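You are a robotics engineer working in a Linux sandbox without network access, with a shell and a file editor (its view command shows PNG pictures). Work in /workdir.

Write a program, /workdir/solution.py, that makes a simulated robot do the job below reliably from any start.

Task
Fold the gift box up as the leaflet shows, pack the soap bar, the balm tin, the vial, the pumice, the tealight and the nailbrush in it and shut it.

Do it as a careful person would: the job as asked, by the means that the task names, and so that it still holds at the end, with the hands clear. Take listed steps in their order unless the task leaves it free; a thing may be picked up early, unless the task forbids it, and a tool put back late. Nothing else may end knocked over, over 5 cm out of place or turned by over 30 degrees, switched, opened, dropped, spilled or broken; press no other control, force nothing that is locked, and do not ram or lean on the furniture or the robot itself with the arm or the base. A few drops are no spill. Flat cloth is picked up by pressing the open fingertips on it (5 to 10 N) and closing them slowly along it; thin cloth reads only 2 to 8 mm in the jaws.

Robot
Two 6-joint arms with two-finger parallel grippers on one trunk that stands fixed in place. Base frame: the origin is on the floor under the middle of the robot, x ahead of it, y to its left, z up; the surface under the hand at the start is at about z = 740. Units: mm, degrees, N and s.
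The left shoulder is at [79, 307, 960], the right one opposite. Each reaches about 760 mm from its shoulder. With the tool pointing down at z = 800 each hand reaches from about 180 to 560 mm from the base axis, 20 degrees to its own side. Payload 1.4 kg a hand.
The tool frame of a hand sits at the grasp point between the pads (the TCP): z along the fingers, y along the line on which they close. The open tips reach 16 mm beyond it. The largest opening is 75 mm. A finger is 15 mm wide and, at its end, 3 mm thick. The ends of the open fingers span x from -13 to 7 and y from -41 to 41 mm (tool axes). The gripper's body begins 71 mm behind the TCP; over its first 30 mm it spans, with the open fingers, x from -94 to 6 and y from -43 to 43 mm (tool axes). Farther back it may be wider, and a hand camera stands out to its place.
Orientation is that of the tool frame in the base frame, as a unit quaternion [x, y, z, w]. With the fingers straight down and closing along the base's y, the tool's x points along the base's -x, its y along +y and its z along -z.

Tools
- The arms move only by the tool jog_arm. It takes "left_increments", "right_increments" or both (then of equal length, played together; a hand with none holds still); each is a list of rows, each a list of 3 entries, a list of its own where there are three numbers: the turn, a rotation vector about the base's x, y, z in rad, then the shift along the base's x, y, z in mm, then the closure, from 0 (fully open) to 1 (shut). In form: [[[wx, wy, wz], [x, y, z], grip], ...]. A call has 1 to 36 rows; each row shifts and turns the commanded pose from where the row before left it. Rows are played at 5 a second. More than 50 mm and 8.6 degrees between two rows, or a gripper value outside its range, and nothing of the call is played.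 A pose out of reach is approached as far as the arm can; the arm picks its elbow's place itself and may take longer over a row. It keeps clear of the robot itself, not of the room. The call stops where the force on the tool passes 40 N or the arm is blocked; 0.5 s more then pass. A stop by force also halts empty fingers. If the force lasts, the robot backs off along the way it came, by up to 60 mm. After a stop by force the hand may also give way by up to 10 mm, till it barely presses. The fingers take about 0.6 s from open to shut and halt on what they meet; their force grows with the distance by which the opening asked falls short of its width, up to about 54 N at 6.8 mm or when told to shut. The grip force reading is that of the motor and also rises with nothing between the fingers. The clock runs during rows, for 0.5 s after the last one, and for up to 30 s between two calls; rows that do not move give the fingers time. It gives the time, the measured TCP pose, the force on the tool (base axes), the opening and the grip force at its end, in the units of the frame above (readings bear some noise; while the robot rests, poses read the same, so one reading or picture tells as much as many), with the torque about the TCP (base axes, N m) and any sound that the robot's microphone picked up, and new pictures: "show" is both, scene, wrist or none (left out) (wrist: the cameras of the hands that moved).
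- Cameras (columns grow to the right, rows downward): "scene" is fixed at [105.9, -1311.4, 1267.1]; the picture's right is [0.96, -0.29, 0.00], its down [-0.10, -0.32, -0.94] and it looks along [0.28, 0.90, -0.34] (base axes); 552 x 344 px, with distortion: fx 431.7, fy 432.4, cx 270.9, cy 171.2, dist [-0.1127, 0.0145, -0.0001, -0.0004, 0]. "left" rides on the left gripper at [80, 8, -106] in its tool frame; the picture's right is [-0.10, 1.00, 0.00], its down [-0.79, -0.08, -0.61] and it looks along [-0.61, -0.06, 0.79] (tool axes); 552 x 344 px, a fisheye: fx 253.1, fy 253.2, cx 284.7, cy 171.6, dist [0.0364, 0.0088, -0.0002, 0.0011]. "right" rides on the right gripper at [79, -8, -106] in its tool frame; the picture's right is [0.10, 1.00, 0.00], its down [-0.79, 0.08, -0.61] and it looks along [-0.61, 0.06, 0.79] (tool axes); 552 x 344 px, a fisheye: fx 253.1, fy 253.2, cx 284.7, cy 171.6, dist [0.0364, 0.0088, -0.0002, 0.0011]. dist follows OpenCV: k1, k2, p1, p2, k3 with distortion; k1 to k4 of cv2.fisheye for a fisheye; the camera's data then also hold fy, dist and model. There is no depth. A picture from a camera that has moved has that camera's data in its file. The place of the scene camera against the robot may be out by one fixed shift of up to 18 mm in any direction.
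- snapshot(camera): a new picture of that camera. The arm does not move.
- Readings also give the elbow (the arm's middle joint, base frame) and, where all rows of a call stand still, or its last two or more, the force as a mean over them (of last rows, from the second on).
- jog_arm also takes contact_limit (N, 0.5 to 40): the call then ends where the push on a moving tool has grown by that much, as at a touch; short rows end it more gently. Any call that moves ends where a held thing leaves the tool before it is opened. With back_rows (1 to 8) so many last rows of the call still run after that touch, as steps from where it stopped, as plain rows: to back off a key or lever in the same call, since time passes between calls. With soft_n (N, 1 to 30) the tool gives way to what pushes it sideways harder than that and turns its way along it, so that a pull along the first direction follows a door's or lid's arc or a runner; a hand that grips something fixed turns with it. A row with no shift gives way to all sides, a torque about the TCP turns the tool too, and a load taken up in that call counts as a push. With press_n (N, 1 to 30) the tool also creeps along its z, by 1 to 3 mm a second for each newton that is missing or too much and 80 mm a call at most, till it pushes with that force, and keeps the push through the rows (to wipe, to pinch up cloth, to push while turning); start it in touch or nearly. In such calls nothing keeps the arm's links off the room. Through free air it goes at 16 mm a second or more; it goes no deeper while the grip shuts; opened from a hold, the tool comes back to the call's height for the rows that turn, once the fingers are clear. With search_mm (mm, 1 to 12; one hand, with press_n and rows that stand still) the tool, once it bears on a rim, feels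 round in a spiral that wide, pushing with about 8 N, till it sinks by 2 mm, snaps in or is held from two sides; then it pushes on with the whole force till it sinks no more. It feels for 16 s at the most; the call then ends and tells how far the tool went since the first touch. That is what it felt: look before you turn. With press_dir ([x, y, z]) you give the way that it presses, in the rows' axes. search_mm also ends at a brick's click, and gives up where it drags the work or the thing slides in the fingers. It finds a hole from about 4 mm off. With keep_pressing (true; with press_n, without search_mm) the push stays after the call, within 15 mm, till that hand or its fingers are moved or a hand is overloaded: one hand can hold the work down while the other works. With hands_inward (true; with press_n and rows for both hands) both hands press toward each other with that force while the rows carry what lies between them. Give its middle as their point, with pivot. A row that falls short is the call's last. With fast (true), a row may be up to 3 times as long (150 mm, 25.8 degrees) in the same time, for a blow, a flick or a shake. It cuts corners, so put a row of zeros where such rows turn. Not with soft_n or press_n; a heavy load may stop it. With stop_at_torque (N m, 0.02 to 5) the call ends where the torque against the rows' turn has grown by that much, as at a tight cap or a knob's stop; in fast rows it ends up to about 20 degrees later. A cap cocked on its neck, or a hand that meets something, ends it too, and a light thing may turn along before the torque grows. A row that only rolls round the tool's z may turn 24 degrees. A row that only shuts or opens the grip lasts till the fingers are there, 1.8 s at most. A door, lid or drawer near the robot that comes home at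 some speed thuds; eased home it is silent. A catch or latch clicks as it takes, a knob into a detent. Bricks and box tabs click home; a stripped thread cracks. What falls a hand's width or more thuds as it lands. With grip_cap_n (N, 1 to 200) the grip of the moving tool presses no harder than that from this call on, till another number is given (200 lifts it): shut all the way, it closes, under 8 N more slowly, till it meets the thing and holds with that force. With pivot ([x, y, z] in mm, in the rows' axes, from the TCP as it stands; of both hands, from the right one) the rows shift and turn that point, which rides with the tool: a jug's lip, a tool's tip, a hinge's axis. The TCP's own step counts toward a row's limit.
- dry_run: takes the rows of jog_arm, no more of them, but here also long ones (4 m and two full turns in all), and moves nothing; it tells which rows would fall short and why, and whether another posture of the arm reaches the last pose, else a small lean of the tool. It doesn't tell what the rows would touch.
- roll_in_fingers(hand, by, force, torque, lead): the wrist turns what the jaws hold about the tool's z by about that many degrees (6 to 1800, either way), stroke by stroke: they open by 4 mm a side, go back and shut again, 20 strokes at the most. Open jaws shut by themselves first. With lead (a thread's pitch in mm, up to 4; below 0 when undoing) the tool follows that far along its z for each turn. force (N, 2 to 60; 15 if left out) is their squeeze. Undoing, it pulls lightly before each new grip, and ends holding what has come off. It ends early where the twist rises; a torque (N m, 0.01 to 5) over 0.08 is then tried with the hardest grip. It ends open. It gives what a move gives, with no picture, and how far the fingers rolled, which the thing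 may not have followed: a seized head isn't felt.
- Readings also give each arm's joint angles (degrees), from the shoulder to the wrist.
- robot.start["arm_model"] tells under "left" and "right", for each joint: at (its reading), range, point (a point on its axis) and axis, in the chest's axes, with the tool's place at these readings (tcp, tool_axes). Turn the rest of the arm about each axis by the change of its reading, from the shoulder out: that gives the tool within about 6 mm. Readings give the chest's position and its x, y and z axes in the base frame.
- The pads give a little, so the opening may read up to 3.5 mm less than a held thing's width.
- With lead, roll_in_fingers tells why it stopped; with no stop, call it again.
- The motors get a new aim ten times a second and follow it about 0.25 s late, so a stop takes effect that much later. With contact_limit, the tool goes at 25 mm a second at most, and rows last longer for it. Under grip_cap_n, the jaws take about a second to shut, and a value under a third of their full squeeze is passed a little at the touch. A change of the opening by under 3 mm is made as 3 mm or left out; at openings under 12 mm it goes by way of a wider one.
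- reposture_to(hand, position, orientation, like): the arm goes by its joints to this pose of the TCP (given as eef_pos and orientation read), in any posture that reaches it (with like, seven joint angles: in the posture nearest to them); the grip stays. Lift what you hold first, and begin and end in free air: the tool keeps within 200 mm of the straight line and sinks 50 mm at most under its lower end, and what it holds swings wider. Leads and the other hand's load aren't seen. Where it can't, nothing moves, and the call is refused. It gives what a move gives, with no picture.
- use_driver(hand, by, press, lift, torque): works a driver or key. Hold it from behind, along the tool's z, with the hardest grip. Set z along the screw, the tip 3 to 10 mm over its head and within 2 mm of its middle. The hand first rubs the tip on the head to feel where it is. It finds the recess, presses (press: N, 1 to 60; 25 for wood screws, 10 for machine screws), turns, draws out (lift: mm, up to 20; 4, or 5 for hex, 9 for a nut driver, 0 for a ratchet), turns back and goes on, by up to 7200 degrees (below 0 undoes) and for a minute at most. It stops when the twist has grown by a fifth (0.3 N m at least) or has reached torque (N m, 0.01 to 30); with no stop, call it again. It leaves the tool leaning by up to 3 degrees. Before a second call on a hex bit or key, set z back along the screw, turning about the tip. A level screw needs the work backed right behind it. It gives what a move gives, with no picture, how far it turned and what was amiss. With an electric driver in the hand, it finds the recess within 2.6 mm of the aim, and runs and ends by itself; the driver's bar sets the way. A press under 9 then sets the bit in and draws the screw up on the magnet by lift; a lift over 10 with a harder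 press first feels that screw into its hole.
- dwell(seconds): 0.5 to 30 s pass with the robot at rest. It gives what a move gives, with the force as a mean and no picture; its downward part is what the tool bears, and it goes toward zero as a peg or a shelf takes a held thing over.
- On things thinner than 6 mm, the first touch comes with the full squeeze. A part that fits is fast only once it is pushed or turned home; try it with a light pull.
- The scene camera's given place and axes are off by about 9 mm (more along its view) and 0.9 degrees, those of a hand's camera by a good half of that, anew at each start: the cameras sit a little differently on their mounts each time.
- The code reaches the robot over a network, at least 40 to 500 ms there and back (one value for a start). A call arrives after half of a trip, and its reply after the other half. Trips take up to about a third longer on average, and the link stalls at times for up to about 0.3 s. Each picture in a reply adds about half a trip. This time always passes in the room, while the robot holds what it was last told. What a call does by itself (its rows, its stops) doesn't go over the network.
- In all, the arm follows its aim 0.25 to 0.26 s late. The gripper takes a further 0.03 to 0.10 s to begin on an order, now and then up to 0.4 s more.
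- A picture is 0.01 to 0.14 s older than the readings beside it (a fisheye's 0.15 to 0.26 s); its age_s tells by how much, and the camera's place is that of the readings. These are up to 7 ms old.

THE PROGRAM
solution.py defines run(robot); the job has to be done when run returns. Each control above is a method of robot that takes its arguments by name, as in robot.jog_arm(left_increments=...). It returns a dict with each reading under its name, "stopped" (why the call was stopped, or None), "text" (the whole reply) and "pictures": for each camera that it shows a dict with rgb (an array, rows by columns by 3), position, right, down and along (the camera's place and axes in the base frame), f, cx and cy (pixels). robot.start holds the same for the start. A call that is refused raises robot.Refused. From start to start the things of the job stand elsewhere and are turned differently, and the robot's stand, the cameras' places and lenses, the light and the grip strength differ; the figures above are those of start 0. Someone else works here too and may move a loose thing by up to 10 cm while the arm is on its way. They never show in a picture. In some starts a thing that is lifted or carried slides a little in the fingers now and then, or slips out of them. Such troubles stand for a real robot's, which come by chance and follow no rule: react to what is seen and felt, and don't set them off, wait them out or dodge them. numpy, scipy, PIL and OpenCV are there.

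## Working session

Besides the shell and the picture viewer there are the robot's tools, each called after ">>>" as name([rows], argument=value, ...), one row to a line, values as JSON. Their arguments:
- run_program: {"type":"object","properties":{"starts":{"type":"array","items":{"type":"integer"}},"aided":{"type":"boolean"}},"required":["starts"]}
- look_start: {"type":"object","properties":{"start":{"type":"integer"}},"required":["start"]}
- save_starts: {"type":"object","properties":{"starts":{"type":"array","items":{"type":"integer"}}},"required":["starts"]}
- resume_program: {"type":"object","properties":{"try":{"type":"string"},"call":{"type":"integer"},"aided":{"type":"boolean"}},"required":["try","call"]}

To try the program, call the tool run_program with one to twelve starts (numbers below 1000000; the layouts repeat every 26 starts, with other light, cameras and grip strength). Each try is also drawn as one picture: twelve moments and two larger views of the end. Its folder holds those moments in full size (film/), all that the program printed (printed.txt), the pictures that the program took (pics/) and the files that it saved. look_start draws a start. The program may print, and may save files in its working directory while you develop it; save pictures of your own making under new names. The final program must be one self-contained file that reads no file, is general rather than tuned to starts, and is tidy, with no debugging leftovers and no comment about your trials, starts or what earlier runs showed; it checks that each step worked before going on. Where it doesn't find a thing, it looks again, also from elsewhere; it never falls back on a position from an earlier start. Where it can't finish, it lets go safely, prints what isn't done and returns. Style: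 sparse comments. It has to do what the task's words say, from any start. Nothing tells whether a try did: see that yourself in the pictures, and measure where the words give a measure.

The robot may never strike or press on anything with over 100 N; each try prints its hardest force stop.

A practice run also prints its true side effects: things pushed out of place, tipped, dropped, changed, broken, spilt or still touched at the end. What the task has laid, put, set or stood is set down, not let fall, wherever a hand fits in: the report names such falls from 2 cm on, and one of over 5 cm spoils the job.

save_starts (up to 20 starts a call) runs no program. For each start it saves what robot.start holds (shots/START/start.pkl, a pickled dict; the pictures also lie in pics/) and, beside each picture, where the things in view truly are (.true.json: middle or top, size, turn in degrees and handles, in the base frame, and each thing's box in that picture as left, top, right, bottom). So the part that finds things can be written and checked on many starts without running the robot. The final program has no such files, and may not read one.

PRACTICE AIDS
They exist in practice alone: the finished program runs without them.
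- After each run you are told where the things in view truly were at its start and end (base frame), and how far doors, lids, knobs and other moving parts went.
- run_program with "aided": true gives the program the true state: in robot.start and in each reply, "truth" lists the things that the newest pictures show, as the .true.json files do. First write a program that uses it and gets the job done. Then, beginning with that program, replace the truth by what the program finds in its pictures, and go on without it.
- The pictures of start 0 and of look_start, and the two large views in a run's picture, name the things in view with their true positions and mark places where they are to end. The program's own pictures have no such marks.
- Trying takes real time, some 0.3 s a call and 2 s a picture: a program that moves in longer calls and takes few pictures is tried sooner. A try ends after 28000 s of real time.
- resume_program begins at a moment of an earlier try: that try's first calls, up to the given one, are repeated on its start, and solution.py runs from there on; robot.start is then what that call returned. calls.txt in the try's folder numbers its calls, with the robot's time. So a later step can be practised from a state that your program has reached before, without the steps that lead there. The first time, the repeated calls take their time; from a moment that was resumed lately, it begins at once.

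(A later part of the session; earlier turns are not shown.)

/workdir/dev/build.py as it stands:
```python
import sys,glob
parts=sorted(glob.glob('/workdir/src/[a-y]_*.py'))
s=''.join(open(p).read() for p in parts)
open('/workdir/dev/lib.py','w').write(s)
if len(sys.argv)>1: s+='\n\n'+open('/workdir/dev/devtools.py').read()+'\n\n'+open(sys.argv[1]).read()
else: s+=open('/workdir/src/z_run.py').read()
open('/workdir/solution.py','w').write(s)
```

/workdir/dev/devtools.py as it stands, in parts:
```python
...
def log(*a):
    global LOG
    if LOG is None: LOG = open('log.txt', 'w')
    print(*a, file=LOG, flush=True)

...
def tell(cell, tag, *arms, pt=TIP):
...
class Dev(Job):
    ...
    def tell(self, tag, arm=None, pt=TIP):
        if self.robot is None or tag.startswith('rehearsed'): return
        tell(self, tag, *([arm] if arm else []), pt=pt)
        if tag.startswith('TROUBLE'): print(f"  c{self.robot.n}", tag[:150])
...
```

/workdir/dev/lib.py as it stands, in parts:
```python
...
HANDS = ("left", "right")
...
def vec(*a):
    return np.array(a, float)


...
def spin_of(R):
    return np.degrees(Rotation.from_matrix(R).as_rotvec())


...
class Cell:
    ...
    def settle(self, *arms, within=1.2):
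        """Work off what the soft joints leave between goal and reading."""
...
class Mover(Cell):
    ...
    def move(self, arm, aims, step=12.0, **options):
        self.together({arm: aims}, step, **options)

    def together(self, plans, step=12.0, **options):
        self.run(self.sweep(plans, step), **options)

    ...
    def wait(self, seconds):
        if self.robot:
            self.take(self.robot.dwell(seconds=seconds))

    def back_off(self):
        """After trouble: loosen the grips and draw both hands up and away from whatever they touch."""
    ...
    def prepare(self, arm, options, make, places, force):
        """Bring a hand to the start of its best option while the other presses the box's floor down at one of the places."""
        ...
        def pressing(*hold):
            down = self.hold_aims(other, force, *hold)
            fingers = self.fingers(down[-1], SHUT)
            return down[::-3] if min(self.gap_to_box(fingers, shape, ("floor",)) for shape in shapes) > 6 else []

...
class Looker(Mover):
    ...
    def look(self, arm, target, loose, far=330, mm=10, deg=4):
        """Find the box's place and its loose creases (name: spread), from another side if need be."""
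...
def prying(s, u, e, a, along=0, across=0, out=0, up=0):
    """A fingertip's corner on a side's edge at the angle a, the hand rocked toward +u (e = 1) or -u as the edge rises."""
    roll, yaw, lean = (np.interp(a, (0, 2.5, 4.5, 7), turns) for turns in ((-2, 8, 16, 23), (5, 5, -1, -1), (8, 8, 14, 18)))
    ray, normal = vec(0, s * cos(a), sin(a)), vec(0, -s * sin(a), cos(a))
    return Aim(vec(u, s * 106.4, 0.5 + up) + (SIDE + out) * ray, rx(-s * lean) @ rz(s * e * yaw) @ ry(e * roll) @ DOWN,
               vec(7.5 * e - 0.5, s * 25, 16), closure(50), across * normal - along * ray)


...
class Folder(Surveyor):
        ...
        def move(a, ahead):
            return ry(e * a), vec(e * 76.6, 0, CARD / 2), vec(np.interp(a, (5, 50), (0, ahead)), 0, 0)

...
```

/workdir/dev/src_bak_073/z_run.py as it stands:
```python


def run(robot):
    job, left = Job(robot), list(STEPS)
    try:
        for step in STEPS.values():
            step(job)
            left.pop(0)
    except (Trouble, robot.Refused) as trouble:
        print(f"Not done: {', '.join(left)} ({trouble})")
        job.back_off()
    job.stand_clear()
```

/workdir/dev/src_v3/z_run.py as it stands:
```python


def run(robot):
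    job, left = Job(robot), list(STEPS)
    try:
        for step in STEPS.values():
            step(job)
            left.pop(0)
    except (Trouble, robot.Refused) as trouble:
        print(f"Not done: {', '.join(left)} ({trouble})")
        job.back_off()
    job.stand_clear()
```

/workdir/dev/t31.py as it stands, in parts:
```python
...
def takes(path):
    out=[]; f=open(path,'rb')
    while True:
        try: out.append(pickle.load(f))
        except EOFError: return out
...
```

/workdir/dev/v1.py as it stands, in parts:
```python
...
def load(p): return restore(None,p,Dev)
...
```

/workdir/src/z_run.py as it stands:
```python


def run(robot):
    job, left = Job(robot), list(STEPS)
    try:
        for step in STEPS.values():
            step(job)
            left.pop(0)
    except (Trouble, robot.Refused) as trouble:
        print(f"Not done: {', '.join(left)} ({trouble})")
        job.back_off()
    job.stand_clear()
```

View /workdir/tmp/m.png

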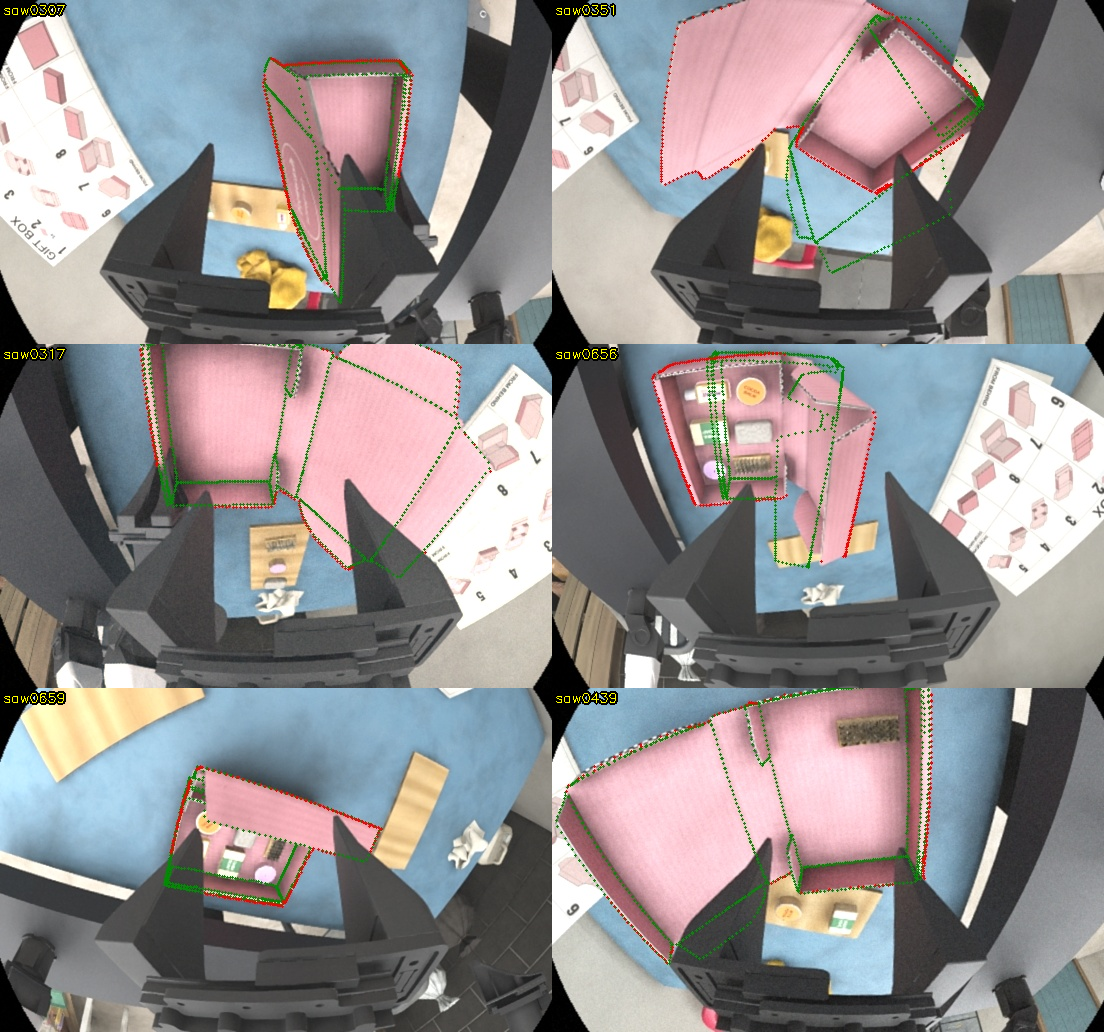

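```bash
cd /workdir && cat > dev/t42.py <<'E'
import sys,pickle; sys.path.insert(0,'/workdir/dev')
from lib import *
np.set_printoptions(precision=1,suppress=True,linewidth=200)
arms=None
for run in sys.argv[1:]:
    f=open(f'/workdir/runs/{run}/takes.pkl','rb'); print('##',run)
    while True:
        try: n,rec,r=pickle.load(f)
        except EOFError: break
        for h in HANDS:
            (p,R),q=rec[h]; pm=np.array(r[h+'_eef_pos']); Rm=Rotation.from_quat(r[h+'_orientation']).as_matrix()
            a=np.linalg.norm(spin_of(Rm@R.T)); d=np.linalg.norm(pm-p); qm=np.array(r[h+'_joint angles'])[[0,1,3,4,5,6]]
            if a>9 or d>60 or (r['stopped'] and h in r['stopped']): print(n,h[0],f'd{d:.0f} a{a:.1f}','dq',q-qm,'q',qm,(r['stopped'] or '')[:50])
E
python dev/t42.py 072_start117 072_start138; sed -n '/===== 1/,$p' runs/072_start117/log.txt | cut -c1-200 | head -50
```

```text
## 072_start117
63 l d76 a13.1 dq [-0.1  4.2  2.7  5.8  2.5 -1.7] q [ 34.9  32.  121.8  -2.1  94.7  61.8] 
64 l d76 a13.1 dq [-0.1  4.2  2.7  5.8  2.5 -1.7] q [ 34.9  32.  121.8  -2.1  94.7  61.8] 
65 l d76 a13.1 dq [-0.1  4.2  2.7  5.8  2.5 -1.7] q [ 34.9  32.  121.8  -2.1  94.7  61.8] 
66 l d76 a13.2 dq [-0.   4.2  2.7  5.8  2.5 -1.7] q [ 34.8  32.  121.8  -2.1  94.7  61.8] 
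67 l d76 a12.8 dq [-0.   4.7  2.5  5.3  2.1 -1.4] q [ 35.   32.  122.   -2.6  94.7  61.8] 
68 l d73 a12.4 dq [ 0.1  4.7  2.4  5.   2.2 -1.2] q [ 34.9  32.  122.   -2.7  94.5  61.7] 
69 l d71 a11.8 dq [ 0.   4.7  2.5  4.2  2.  -1.2] q [ 35.   32.  121.8  -2.2  94.6  61.7] 
69 r d50 a9.6 dq [ 2.8 -0.7  0.2  3.1 -8.   2.4] q [18.4 43.1 93.6 22.1 70.1 -4.8] 
70 l d76 a13.3 dq [-0.1  4.3  2.4  6.1  2.7 -1.5] q [ 34.9  31.9 122.1  -2.4  94.5  61.6] 
71 l d75 a13.1 dq [-0.   4.3  2.5  5.9  2.7 -1.4] q [ 34.8  31.9 122.   -2.2  94.5  61.5] 
72 l d75 a13.1 dq [-0.   4.3  2.5  5.8  2.7 -1.4] q [ 34.8  31.9 122.   -2.1  94.5  61.5] 
73 l d75 a13.1 dq [-0.   4.3  2.5  5.9  2.7 -1.4] q [ 34.8  31.9 122.   -2.2  94.5  61.5] 
74 l d75 a13.1 dq [-0.   4.3  2.5  5.8  2.7 -1.4] q [ 34.8  31.9 122.   -2.1  94.5  61.5] 
75 l d75 a13.1 dq [-0.   4.3  2.5  5.8  2.8 -1.4] q [ 34.8  31.9 122.   -2.1  94.4  61.5] 
85 r d81 a11.2 dq [-0.1  6.1  2.6  0.6  6.8 -1.7] q [25.8 63.3 62.2 40.3 70.3 17.2] 
86 r d81 a11.2 dq [-0.1  6.1  2.6  0.5  6.8 -1.7] q [25.8 63.3 62.2 40.4 70.3 17.2] 
87 r d81 a11.2 dq [-0.1  6.1  2.6  0.5  6.8 -1.7] q [25.8 63.3 62.2 40.4 70.3 17.2] 
88 r d81 a11.2 dq [-0.1  6.1  2.6  0.6  6.8 -1.7] q [25.8 63.3 62.2 40.3 70.3 17.2] 
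89 r d81 a11.3 dq [-0.1  6.1  2.6  0.6  6.8 -1.7] q [25.8 63.3 62.2 40.3 70.3 17.2] 
90 l d55 a11.2 dq [ 1.  -1.3 -1.1 -7.9 -3.5  2. ] q [ 25.4  23.8 131.4  -1.6  95.2  54.6] 
90 r d82 a11.1 dq [ 0.4  6.1  2.8  0.7  5.8 -1.3] q [26.  63.5 62.1 40.4 69.8 17.2] 
91 l d75 a15.1 dq [ 1.  -2.1 -1.9 -9.9 -4.4  2. ] q [ 27.6  20.3 139.3 -10.6 101.1  57.2] stopped in row 5 (left hand): the arm was blocked 
91 r d89 a12.7 dq [ 1.   6.8  2.7  1.4  7.  -1.6] q [25.6 62.9 62.3 39.7 68.3 17.6] stopped in row 5 (left hand): the arm was blocked 
105 r d81 a10.1 dq [-0.2  6.3  3.   0.3  3.8 -1.5] q [30.  62.3 62.2 40.4 72.8  0.9] 
106 r d81 a10.0 dq [-0.3  6.2  3.   0.3  3.9 -1.6] q [30.1 62.4 62.2 40.4 72.7  1. ] 
107 r d81 a10.0 dq [-0.3  6.2  3.   0.3  3.9 -1.6] q [30.1 62.4 62.2 40.4 72.7  1. ] 
108 r d81 a10.0 dq [-0.3  6.2  3.   0.3  3.9 -1.6] q [30.1 62.4 62.2 40.4 72.7  1. ] 
109 r d81 a10.0 dq [-0.3  6.2  3.   0.3  3.9 -1.6] q [30.1 62.4 62.2 40.4 72.7  1. ] 
110 l d50 a10.1 dq [ 1.  -1.5 -1.3 -6.5 -3.1  1.4] q [ 25.6  23.7 132.   -3.2  96.1  55.6] 
110 r d81 a10.2 dq [ 0.3  6.6  2.7  0.8  2.7 -1.1] q [30.2 62.2 62.6 40.  72.3  1. ] 
111 l d71 a14.0 dq [ 1.1 -2.5 -1.7 -8.8 -3.6  1.9] q [ 27.8  20.5 139.5 -11.8 101.7  57.8] stopped in row 5 (left hand): the arm was blocked 
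111 r d88 a11.3 dq [ 0.8  7.2  2.7  1.1  3.7 -1.2] q [29.8 61.7 62.6 39.7 71.   1.2] stopped in row 5 (left hand): the arm was blocked 
125 r d82 a10.2 dq [-0.5  5.9  3.7  0.1  4.2 -1.5] q [30.  63.  61.  41.  72.3  0.4] 
126 r d82 a10.3 dq [-0.4  5.9  3.7  0.1  4.2 -1.5] q [29.9 63.  61.  41.  72.3  0.4] 
127 r d82 a10.3 dq [-0.4  5.9  3.7  0.1  4.2 -1.5] q [29.9 63.  61.  41.  72.3  0.4] 
128 r d82 a10.3 dq [-0.4  5.9  3.7  0.1  4.3 -1.5] q [29.9 63.  61.  41.  72.2  0.4] 
129 r d82 a10.3 dq [-0.4  5.9  3.7  0.1  4.3 -1.5] q [29.9 63.  61.  41.  72.2  0.4] 
130 r d82 a10.4 dq [-0.4  5.9  3.7  0.1  4.3 -1.5] q [29.9 63.  61.  41.  72.2  0.4] 
131 l d50 a10.1 dq [ 1.  -1.5 -1.1 -6.9 -2.4  1.5] q [ 25.9  24.  131.4  -2.7  96.   56.1] 
131 r d83 a10.2 dq [ 0.4  5.9  4.   0.1  3.2 -0.9] q [29.8 63.2 60.8 41.1 71.6  0.3] 
132 l d70 a13.7 dq [ 0.9 -2.5 -1.8 -8.4 -3.1  2. ] q [ 28.3  20.8 139.1 -11.9 101.9  58.2] stopped in row 5 (left hand): the arm was blocked 
132 r d90 a11.5 dq [ 0.9  6.4  4.   0.4  4.2 -1.2] q [29.4 62.7 60.8 40.8 70.3  0.6] stopped in row 5 (left hand): the arm was blocked 
146 r d81 a10.0 dq [-0.5  6.1  3.3  0.   4.  -1.4] q [29.8 63.  61.  41.3 72.4  0. ] 
147 r d81 a10.0 dq [-0.5  6.1  3.3  0.   4.  -1.4] q [29.8 63.  61.  41.3 72.4  0. ] 
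148 r d81 a10.0 dq [-0.5  6.1  3.3  0.   4.  -1.4] q [29.8 63.  61.  41.3 72.4  0. ] 
149 r d81 a10.0 dq [-0.5  6.1  3.3  0.   4.  -1.4] q [29.8 63.  61.  41.3 72.4  0. ] 
150 r d81 a10.0 dq [-0.5  6.1  3.3  0.   4.  -1.4] q [29.8 63.  61.  41.3 72.4  0. ] 
151 r d81 a10.0 dq [-0.5  6.1  3.3  0.   4.1 -1.4] q [29.8 63.  61.  41.3 72.3  0. ] 
152 l d51 a9.8 dq [ 1.1 -1.3 -1.5 -6.1 -2.8  1.5] q [ 26.   24.  131.5  -3.3  96.2  56.4] 
152 r d82 a10.2 dq [ 0.3  6.4  3.2  0.4  2.8 -1. ] q [29.7 62.9 61.2 41.  71.9  0. ] 
153 l d72 a14.3 dq [ 0.8 -2.2 -1.8 -9.  -4.3  2. ] q [ 28.6  20.7 138.8 -11.1 102.9  58.5] stopped in row 5 (left hand): the arm was blocked 
153 r d88 a11.0 dq [ 0.8  6.6  3.9  0.   3.7 -1.1] q [29.4 62.7 60.5 41.4 70.7  0.2] stopped in row 5 (left hand): the arm was blocked 
## 072_start138
69 l d78 a12.4 dq [-0.1  4.4  2.2  5.5  2.2 -1.4] q [45.9 47.9 97.2  3.6 89.4 61.9] 
70 l d78 a12.4 dq [-0.1  4.4  2.2  5.5  2.2 -1.4] q [45.9 47.9 97.2  3.6 89.4 61.9] 
71 l d78 a12.4 dq [-0.1  4.4  2.2  5.5  2.2 -1.4] q [45.9 47.9 97.2  3.6 89.4 61.9] 
72 l d78 a12.4 dq [-0.1  4.4  2.2  5.5  2.2 -1.4] q [45.9 47.9 97.2  3.6 89.4 61.9] 
73 l d78 a12.4 dq [-0.1  4.4  2.2  5.5  2.2 -1.4] q [45.9 47.9 97.2  3.6 89.4 61.9] 
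74 l d78 a12.4 dq [-0.1  4.4  2.2  5.5  2.2 -1.4] q [45.9 47.9 97.2  3.6 89.4 61.9] 
75 l d79 a12.1 dq [ 0.1  4.7  2.2  4.9  2.1 -1.3] q [45.9 47.9 97.2  3.6 89.4 61.9] 
76 l d79 a11.8 dq [ 0.1  4.7  2.4  4.5  2.  -1.2] q [45.9 48.  97.   3.9 89.4 61.9] 
76 r d39 a9.4 dq [ 1.7 -0.4  0.4  3.  -8.2  2.2] q [ -2.4  33.9 115.3  15.7  68.4 -11.3] 
77 l d79 a11.8 dq [ 0.1  4.7  2.3  4.5  2.1 -1.2] q [45.9 48.  97.   3.9 89.3 61.9] 
77 r d46 a10.8 dq [ 2.1  0.3  0.5  4.5 -8.5  2.2] q [ -1.   30.  115.9  18.2  69.6  -9.8] 
78 l d78 a12.2 dq [-0.   4.3  2.4  5.3  2.3 -1.3] q [45.8 48.  97.   3.8 89.3 61.8] 
79 l d79 a12.3 dq [-0.   4.3  2.4  5.3  2.3 -1.3] q [45.8 48.  97.   3.8 89.3 61.8] 
80 l d78 a12.3 dq [-0.   4.3  2.4  5.3  2.3 -1.3] q [45.8 48.  97.   3.8 89.3 61.8] 
81 l d78 a12.3 dq [-0.   4.3  2.4  5.3  2.3 -1.3] q [45.8 48.  97.   3.8 89.3 61.8] 
82 l d78 a12.3 dq [-0.   4.3  2.4  5.4  2.4 -1.3] q [45.8 48.  97.   3.7 89.2 61.8] 
83 l d78 a12.3 dq [-0.   4.3  2.4  5.4  2.4 -1.3] q [45.8 48.  97.   3.7 89.2 61.8] 
99 l d60 a12.0 dq [ 0.8 -1.2 -1.4 -8.7 -3.   1.8] q [ 44.5  37.4 108.5  15.   97.6  61.8] 
100 l d67 a13.1 dq [ 0.6 -1.9 -1.5 -8.8 -2.8  1.7] q [ 46.8  33.8 116.3   4.9 103.4  64.1] 
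101 l d74 a13.7 dq [ 1.  -2.1 -2.6 -7.9 -3.5  2. ] q [ 47.2  32.6 114.    9.4 103.8  64.5] 
104 l d51 a10.7 dq [ 0.9 -0.4 -1.5 -8.1 -3.1  1.7] q [42.7 42.7 89.2 36.4 93.8 58.2] 
===== 1 fold up the sides
 saw 59 right 449,24,28 d-10.7,-3.2,-0.8 n207 1.00 
 plan right [-10] [-40, 45, 0, -15, 20] 11
 plan right [-40, -1] None 0
squeezed t124 c66 r tip[-41,-151,0] lag[-1,4,-0] P[0.2,4.0,-1.5] w50.2 box[460.0,27.0,29.0] 
pried 6 t126 c67 r tip[-40,-149,5] lag[0,6,1] P[0.0,5.7,-0.0] w50.5 sideR=4
pried 6 t128 c68 r tip[-40,-150,10] lag[0,6,1] P[0.0,6.9,2.6] w50.5 sideR=7
pried 1 t131 c69 r tip[-41,-145,25] lag[-1,1,-6] P[-1.2,7.9,2.6] w50.8 box[459.0,27.0,29.0] sideR=26
up t139 c72 r tip[-40,-132,32] lag[-0,-9,-1] P[-0.3,5.0,2.1] w50.5 sideR=50
over t148 c74 r tip[-34,-47,29] lag[-1,-2,12] P[1.4,4.2,-13.3] w50.0 sideR=144 fearR=-21 bearR=-21
 saw 81 right 449,24,28 d-10.7,-3.4,-0.9 n228 0.88 sideR=87±1.2(84) fearR=-18±3.8(-8) bearR=-13±1.4(-8)
 plan left [-10] [0, -45, 20, -15, 20] 11
 plan left [0, -1] None 0
squeezed t178 c89 l tip[0,154,-1] lag[0,-2,-1] P[0.0,-4.1,-0.2] w50.8 box[460.0,27.0,29.0] sideR=84 fearR=-8 bearR=-8
pried 2 t180 c90 l tip[1,153,5] lag[1,-2,0] P[0.1,-6.5,-0.0] w50.8 sideL=4
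   >> 91 stopped in row 5 (left hand): the arm was blocked (hand on something outside); the commanded pose is now the measured one
TROUBLE a move was stopped: stopped in row 5 (left hand): the arm was blocked (hand on something outside); the commanded pose is now the measured one t183 c91 sideL=0
 saw 101 left 448,24,28 d-11.9,0.0,-0.6 n204 0.92 sideL=-3±2.8(0) fearL=2±1.6(0) bearL=-1±3.1(0)
 plan left [-10] [0, -28, 0, -15, 20] 15
 plan left [0, -1] None 0
squeezed t220 c109 l tip[5,151,-1] lag[5,-5,-2] P[-0.0,-3.3,-1.9] w50.5 box[460.0,24.0,29.0] 
pried 5 t223 c110 l tip[6,150,5] lag[6,-5,1] P[-0.4,-5.0,2.2] w50.5 sideL=4
   >> 111 stopped in row 5 (left hand): the arm was blocked (hand on something outside); the commanded pose is now the measured one
TROUBLE a move was stopped: stopped in row 5 (left hand): the arm was blocked (hand on something outside); the commanded pose is now the measured one t225 c111 sideL=0
 saw 121 left 449,22,29 d-12.8,0.5,-0.4 n202 0.90 sideL=-1±2.8(0) fearL=1±1.6(0) bearL=1±3.5(0)
 plan left [-10] [0, -28, 0, -15, 20] 14
 plan left [0, -1] None 0
squeezed t264 c130 l tip[4,150,-1] lag[4,-5,-2] P[0.2,-3.3,-2.5] w50.5 box[462.0,22.0,29.0] 
pried 6 t266 c131 l tip[5,150,5] lag[5,-6,1] P[0.1,-5.0,1.8] w50.5 sideL=4
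   >> 132 stopped in row 5 (left hand): the arm was blocked (hand on something outside); the commanded pose is now the measured one
TROUBLE a move was stopped: stopped in row 5 (left hand): the arm was blocked (hand on something outside); the commanded pose is now the measured one t268 c132 sideL=0
 saw 142 left 450,21,29 d-13.0,0.4,-0.2 n205 0.91 sideL=-1±2.8(0) fearL=1±1.5(0) bearL=-0±2.9(0)
 plan left [-10] [0, -28, 0, -15, 20] 14
 plan left [0, -1] None 0
squeezed t307 c151 l tip[5,150,-1] lag[5,-5,-2] P[-0.1,-3.3,-1.8] w50.5 box[463.0,21.0,29.0] 
pried 6 t310 c152 l tip[6,150,5] lag[6,-6,1] P[-0.7,-4.7,2.7] w50.5 sideL=4
   >> 153 stopped in row 5 (left hand): the arm was blocked (hand on something outside); the commanded pose is now the measured one
TROUBLE a move was stopped: stopped in row 5 (left hand): the arm was blocked (hand on something outside); the commanded pose is now the measured one t312 c153 sideL=0
 saw 163 left 450,21,29 d-14.0,0.8,-0.1 n194 0.90 sideL=-0±2.7(0) fearL=0±1.5(0) bearL=1±4.0(0)
Traceback (most recent call last):
  File "solution.py", line 2367, in run
    STEPS[names[k]](c); dump(c, f'{k:02d}')
    ~~~~~~~~~~~~~~~^^^
  File "solution.py", line 2162, in raise_sides
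    self.repeat(partial(self.fold_side, s), lambda failed: self.angles["side" + TAG[s]] > 78, partial(self.look_at_side, s))
    ~~~~~~~~~~~^^^^^^^^^^^^^^^^^^^^^^^^^^^^^^^^^^^^^^^^^^^^^^^^^^^^^^^^^^^^^^^^^^^^^^^^^^^^^^^^^^^^^^^^^^^^^^^^^^^^^^^^^^^^^
  File "solution.py", line 2132, in repeat
    raise trouble or Trouble("it did not come out as it should")
  File "solution.py", line 2117, in attempt
    act()
```

```bash
cd /workdir && python - <<'E'
import pickle,numpy as np
s=pickle.load(open('shots/0/start.pkl','rb')); print(s['arm_model']['left']['range'])
E
cat > dev/e40.py <<'E'
FROM='/workdir/runs/071_start117/00.state'
UPTO=0
def after(c):
    global LONGEST_WRIST_LEAD
    s=1; arm=c.left
    c.look(c.right, vec(0, 0, 0), {}, 300)
    for cap,step,u,e in ((7.4,3,0,-1),(8.6,1.2,0,-1),(8.6,3,0,1),(8.6,3,40,-1),(6.4,3,0,-1),(8.6,3,20,1)):
        LONGEST_WRIST_LEAD=cap
        log('VARIANT',cap,step,u,e)
        try:
            def rocking():
                return [prying(s, u, e, 0, out=8, up=62), prying(s, u, e, 0, 5), prying(s, u, e, 10, 7, 4), prying(s, u, e, 38, 7, 5)]
            c.prepare(arm,[()],rocking,[(0,-28),(0,-45)],18)
            def rocked(*st,**m): return prying(s,u,e,*st,**m)
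            def braced(aims, step, **options):
                drags = [c.pressing._replace(push=c.pressing.push - 0.3 * aim.push * (1, 1, 0)) for aim in aims]
                c.together({arm: aims, c.holder: drags}, step, **options)
            c.move(arm, [rocked(0, out=6, up=h) for h in (16, 5)], 14, rest=1); c.settle(arm)
            c.move(arm, [rocked(0, 0, -0.5, out=6), rocked(0, 1, -1), rocked(0, 3, -2), rocked(0, 5, -1.5)], 3, rest=1)
            for stage in (((1, 5, -0.7), (2.5, 5.5, 0), (4.5, 6.5, 0.7)), ((7, 7, 2.3), (10, 7, 4.2))):
                aims=[rocked(*x) for x in stage]; braced(aims,step,rest=1); c.tell('stage',arm,aims[-1].point); log('  q',arm.q,'lead',arm.goal+arm.trim+arm.bias-arm.q)
            c.wait(1); c.tell('still',arm,aims[-1].point)
            braced([rocked(6,3,0),rocked(3,out=6,up=4),rocked(0,out=8,up=30)],6)
            print(cap,step,u,e,'ok')
        except Trouble as t:
            print(cap,step,u,e,str(t)[:90]); c.back_off(); c.look(c.left, vec(0, 30, 0), {}, 300)
E
python dev/build.py dev/e40.py
```

```text
[[-148.0, 173.0], [-88.0, 118.0], [0.0, 0.0], [2.0, 175.0], [-88.0, 88.0], [2.0, 178.0], [-118.0, 118.0]]
```

>>> resume_program(try="071_start117", call=55, aided=true)

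```text
start 117: the program ran to its end; ended at 226 s after 65 calls; force stops 0; side effects: none; picture: runs/077_start117/film.png
truly, at the start (base frame, mm): gift box middle [460.0, 27.0, 741.0], turned -61.0 degrees; soap bar middle [678.0, 344.0, 757.0], turned 100.0 degrees; gift box inside top [461.0, 27.0, 743.0], turned -61.0 degrees; balm tin middle [593.0, 335.0, 757.0], turned 86.0 degrees; vial middle [509.0, 326.0, 757.0], turned 93.0 degrees; pumice middle [652.0, -252.0, 757.0], turned -62.0 degrees; tealight middle [583.0, -301.0, 756.0], turned -54.0 degrees; nailbrush middle [513.0, -350.0, 757.0], turned -48.0 degrees; yellow t-shirt middle [592.0, 581.0, 773.0], its own corners (two of the hem, then the upper outer ends) [[607.0, 625.0, 741.0], [612.0, 570.0, 741.0], [611.0, 482.0, 741.0], [541.0, 626.0, 741.0]], the middle of its top edge [590.0, 551.0, 797.0], 19% lying open; gift box left side middle [397.0, 141.0, 741.0], turned to 0.0 degrees (shut 90.0, open 0.0); muslin middle [605.0, -553.0, 754.0], its own corners [[594.0, -483.0, 741.0], [540.0, -528.0, 741.0], [634.0, -591.0, 767.0], [679.0, -521.0, 741.0]], 22% lying open; gift box left back ear middle [485.0, 190.0, 741.0], turned to 0.0 degrees (shut 90.0, open 0.0); soap board middle [593.0, 335.0, 744.0], turned 96.0 degrees; brush board middle [583.0, -301.0, 744.0], turned -54.0 degrees; gift box right front ear middle [433.0, -138.0, 741.0], turned to -0.0 degrees (shut 90.0, open 0.0); gift box left front ear middle [307.0, 92.0, 741.0], turned to -0.0 degrees (shut 90.0, open 0.0)
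truly, at the end (base frame, mm): gift box middle [460.0, 26.0, 741.0], turned -61.0 degrees; soap bar middle [678.0, 344.0, 757.0], turned 100.0 degrees; gift box inside top [462.0, 27.0, 743.0], turned -61.0 degrees; balm tin middle [593.0, 335.0, 757.0], turned 86.0 degrees; vial middle [509.0, 326.0, 757.0], turned 93.0 degrees; pumice middle [652.0, -252.0, 757.0], turned -62.0 degrees; tealight middle [583.0, -301.0, 756.0], turned -54.0 degrees; nailbrush middle [513.0, -350.0, 757.0], turned -48.0 degrees; gift box left side middle [397.0, 141.0, 742.0], turned to 1.2 degrees (shut 90.0, open 0.0); gift box left back ear middle [486.0, 189.0, 742.0], turned to 0.0 degrees (shut 90.0, open 0.0); gift box right front ear middle [433.0, -138.0, 742.0], turned to 0.0 degrees (shut 90.0, open 0.0); brush board middle [583.0, -301.0, 744.0], turned -54.0 degrees; soap board middle [593.0, 335.0, 744.0], turned 96.0 degrees; gift box left front ear middle [307.0, 92.0, 742.0], turned to -0.0 degrees (shut 90.0, open 0.0); gift box left lid wing middle [578.0, 228.0, 742.0], turned to -0.0 degrees (shut 90.0, open 0.0); gift box inner wall middle [323.0, -49.0, 742.0], turned to -0.0 degrees (shut 90.0, open 0.0)
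truly, parts that move: gift box left side turns from 90 (shut) to 0 (open) degrees: 0 at the start, 0 to 11.7 on the way, 1.2 at the end; gift box left back ear turns from 90 (shut) to 0 (open) degrees: 0 at the start, 0 to 0 on the way, 0 at the end; gift box right front ear turns from 90 (shut) to 0 (open) degrees: -0 at the start, -0 to -0 on the way, 0 at the end; gift box left front ear turns from 90 (shut) to 0 (open) degrees: -0 at the start, -0 to -0 on the way, -0 at the end; gift box front wall turns from 90 (shut) to 0 (open) degrees: -0 at the start, -0 to -0 on the way, 0 at the end; gift box wall top turns from 90 (shut) to 0 (open) degrees: -0 at the start, -0 to -0 on the way, -0 at the end; gift box inner wall turns from 90 (shut) to 0 (open) degrees: -0 at the start, -0 to -0 on the way, -0 at the end; gift box back wall turns from 90 (shut) to 0 (open) degrees: -0 at the start, -0 to -0 on the way, 0 at the end
7.4 3 0 -1 ok
8.6 1.2 0 -1 ok
8.6 3 0 1 ok
8.6 3 40 -1 ok
6.4 3 0 -1 ok
8.6 3 20 1 ok
```

```bash
cd /workdir; cut -c1-170 runs/077_start117/log.txt
```

```text
 saw 61 right 447,25,29 d-13.0,-2.4,-0.2 n210 1.01 
VARIANT 7.4 3 0 -1
 plan left [] [0, -28, -20, -15, 20] 26
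stage t126 c69 l tip[2,152,5] lag[2,-3,1] P[-0.5,-5.6,1.0] w50.5 box[460.0,27.0,29.0] sideL=4
  q [ 25.4  23.3 132.2  -2.6  95.5  55. ] lead [ 0.9 -1.  -1.5 -6.6 -3.5  1.7]
stage t128 c70 l tip[2,153,10] lag[2,-2,1] P[-0.5,-5.1,2.5] w50.5 sideL=8
  q [ 27.7  19.7 139.4 -12.3 100.3  57.4] lead [ 0.9 -1.5 -1.4 -7.  -3.   1.8]
still t129 c71 l tip[2,153,10] lag[2,-2,1] P[-0.5,-5.1,2.5] w50.5 box[460.0,26.0,29.0] 
VARIANT 8.6 1.2 0 -1
 plan left [] [0, -28, -20, -15, 20] 34
stage t144 c78 l tip[2,152,5] lag[2,-4,1] P[-0.6,-5.6,1.6] w50.5 sideL=5
  q [ 25.4  23.4 132.2  -2.8  95.3  55. ] lead [ 1.  -1.2 -1.6 -6.8 -3.6  1.8]
stage t147 c79 l tip[2,152,11] lag[2,-3,2] P[-0.6,-5.9,2.2] w50.5 sideL=10
  q [ 27.9  19.4 139.7 -12.9 100.6  57.6] lead [ 0.8 -1.4 -2.  -7.6 -3.8  1.8]
still t149 c80 l tip[2,152,11] lag[2,-3,2] P[-0.6,-5.9,2.2] w50.5 
VARIANT 8.6 3 0 1
 plan left [] [0, -28, -20, -15, 20] 20
stage t162 c87 l tip[1,153,3] lag[1,-3,-1] P[-0.2,-6.0,0.3] w50.5 sideL=4
  q [ 12.4  44.1 100.2  33.   69.6  36.9] lead [ 0.8 -0.4 -1.4 -4.8 -4.9  1.3]
stage t164 c88 l tip[2,152,12] lag[2,-3,3] P[-0.4,-7.5,1.9] w50.5 sideL=12
  q [10.  47.9 94.4 40.1 63.  31.8] lead [ 1.  -0.9 -1.3 -4.5 -7.5  1.4]
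still t165 c89 l tip[2,152,12] lag[2,-3,3] P[-0.4,-7.5,1.9] w50.5 
VARIANT 8.6 3 40 -1
 plan left [] [0, -28, -20, -15, 20] 34
stage t178 c95 l tip[42,152,5] lag[2,-4,0] P[-0.4,-5.8,1.1] w50.5 sideL=4
  q [ 19.9  27.3 125.6  -0.2  93.3  49.7] lead [ 1.1 -1.2 -1.3 -6.6 -3.9  1.9]
stage t180 c96 l tip[42,152,11] lag[2,-3,2] P[-0.4,-6.3,2.6] w50.5 sideL=9
  q [ 21.8  23.2 133.7 -11.1  97.6  52.1] lead [ 1.  -1.7 -1.7 -8.  -4.4  1.9]
still t181 c97 l tip[42,152,11] lag[2,-3,2] P[-0.4,-6.3,2.6] w50.5 
VARIANT 6.4 3 0 -1
 plan left [] [0, -28, -20, -15, 20] 34
stage t194 c104 l tip[1,152,5] lag[1,-4,1] P[-0.1,-4.9,0.5] w50.5 sideL=4
  q [ 25.4  23.5 131.9  -2.2  95.1  54.9] lead [ 0.8 -1.1 -1.  -6.  -2.6  1.7]
stage t196 c105 l tip[1,152,11] lag[1,-3,2] P[-0.3,-4.4,1.4] w50.5 sideL=9
  q [ 28.   19.5 139.5 -12.4 100.6  57.9] lead [ 0.5 -1.2 -1.3 -5.9 -2.8  1.2]
still t197 c106 l tip[1,152,11] lag[1,-3,2] P[-0.3,-4.4,1.4] w50.5 
VARIANT 8.6 3 20 1
 plan left [] [0, -28, -20, -15, 20] 18
stage t210 c113 l tip[20,153,3] lag[0,-3,-1] P[-0.1,-5.9,-0.1] w50.5 sideL=4
  q [10.5 47.  94.8 36.5 69.5 35.2] lead [ 0.9 -0.4 -1.3 -4.7 -4.8  1. ]
stage t212 c114 l tip[20,152,12] lag[0,-3,3] P[-0.4,-7.0,1.7] w50.5 sideL=12
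  q [ 8.1 50.9 88.8 43.6 62.6 29.9] lead [ 1.2 -0.8 -1.7 -3.8 -6.9  1.4]
still t214 c115 l tip[20,152,12] lag[0,-3,3] P[-0.4,-7.0,1.7] w50.5 
```

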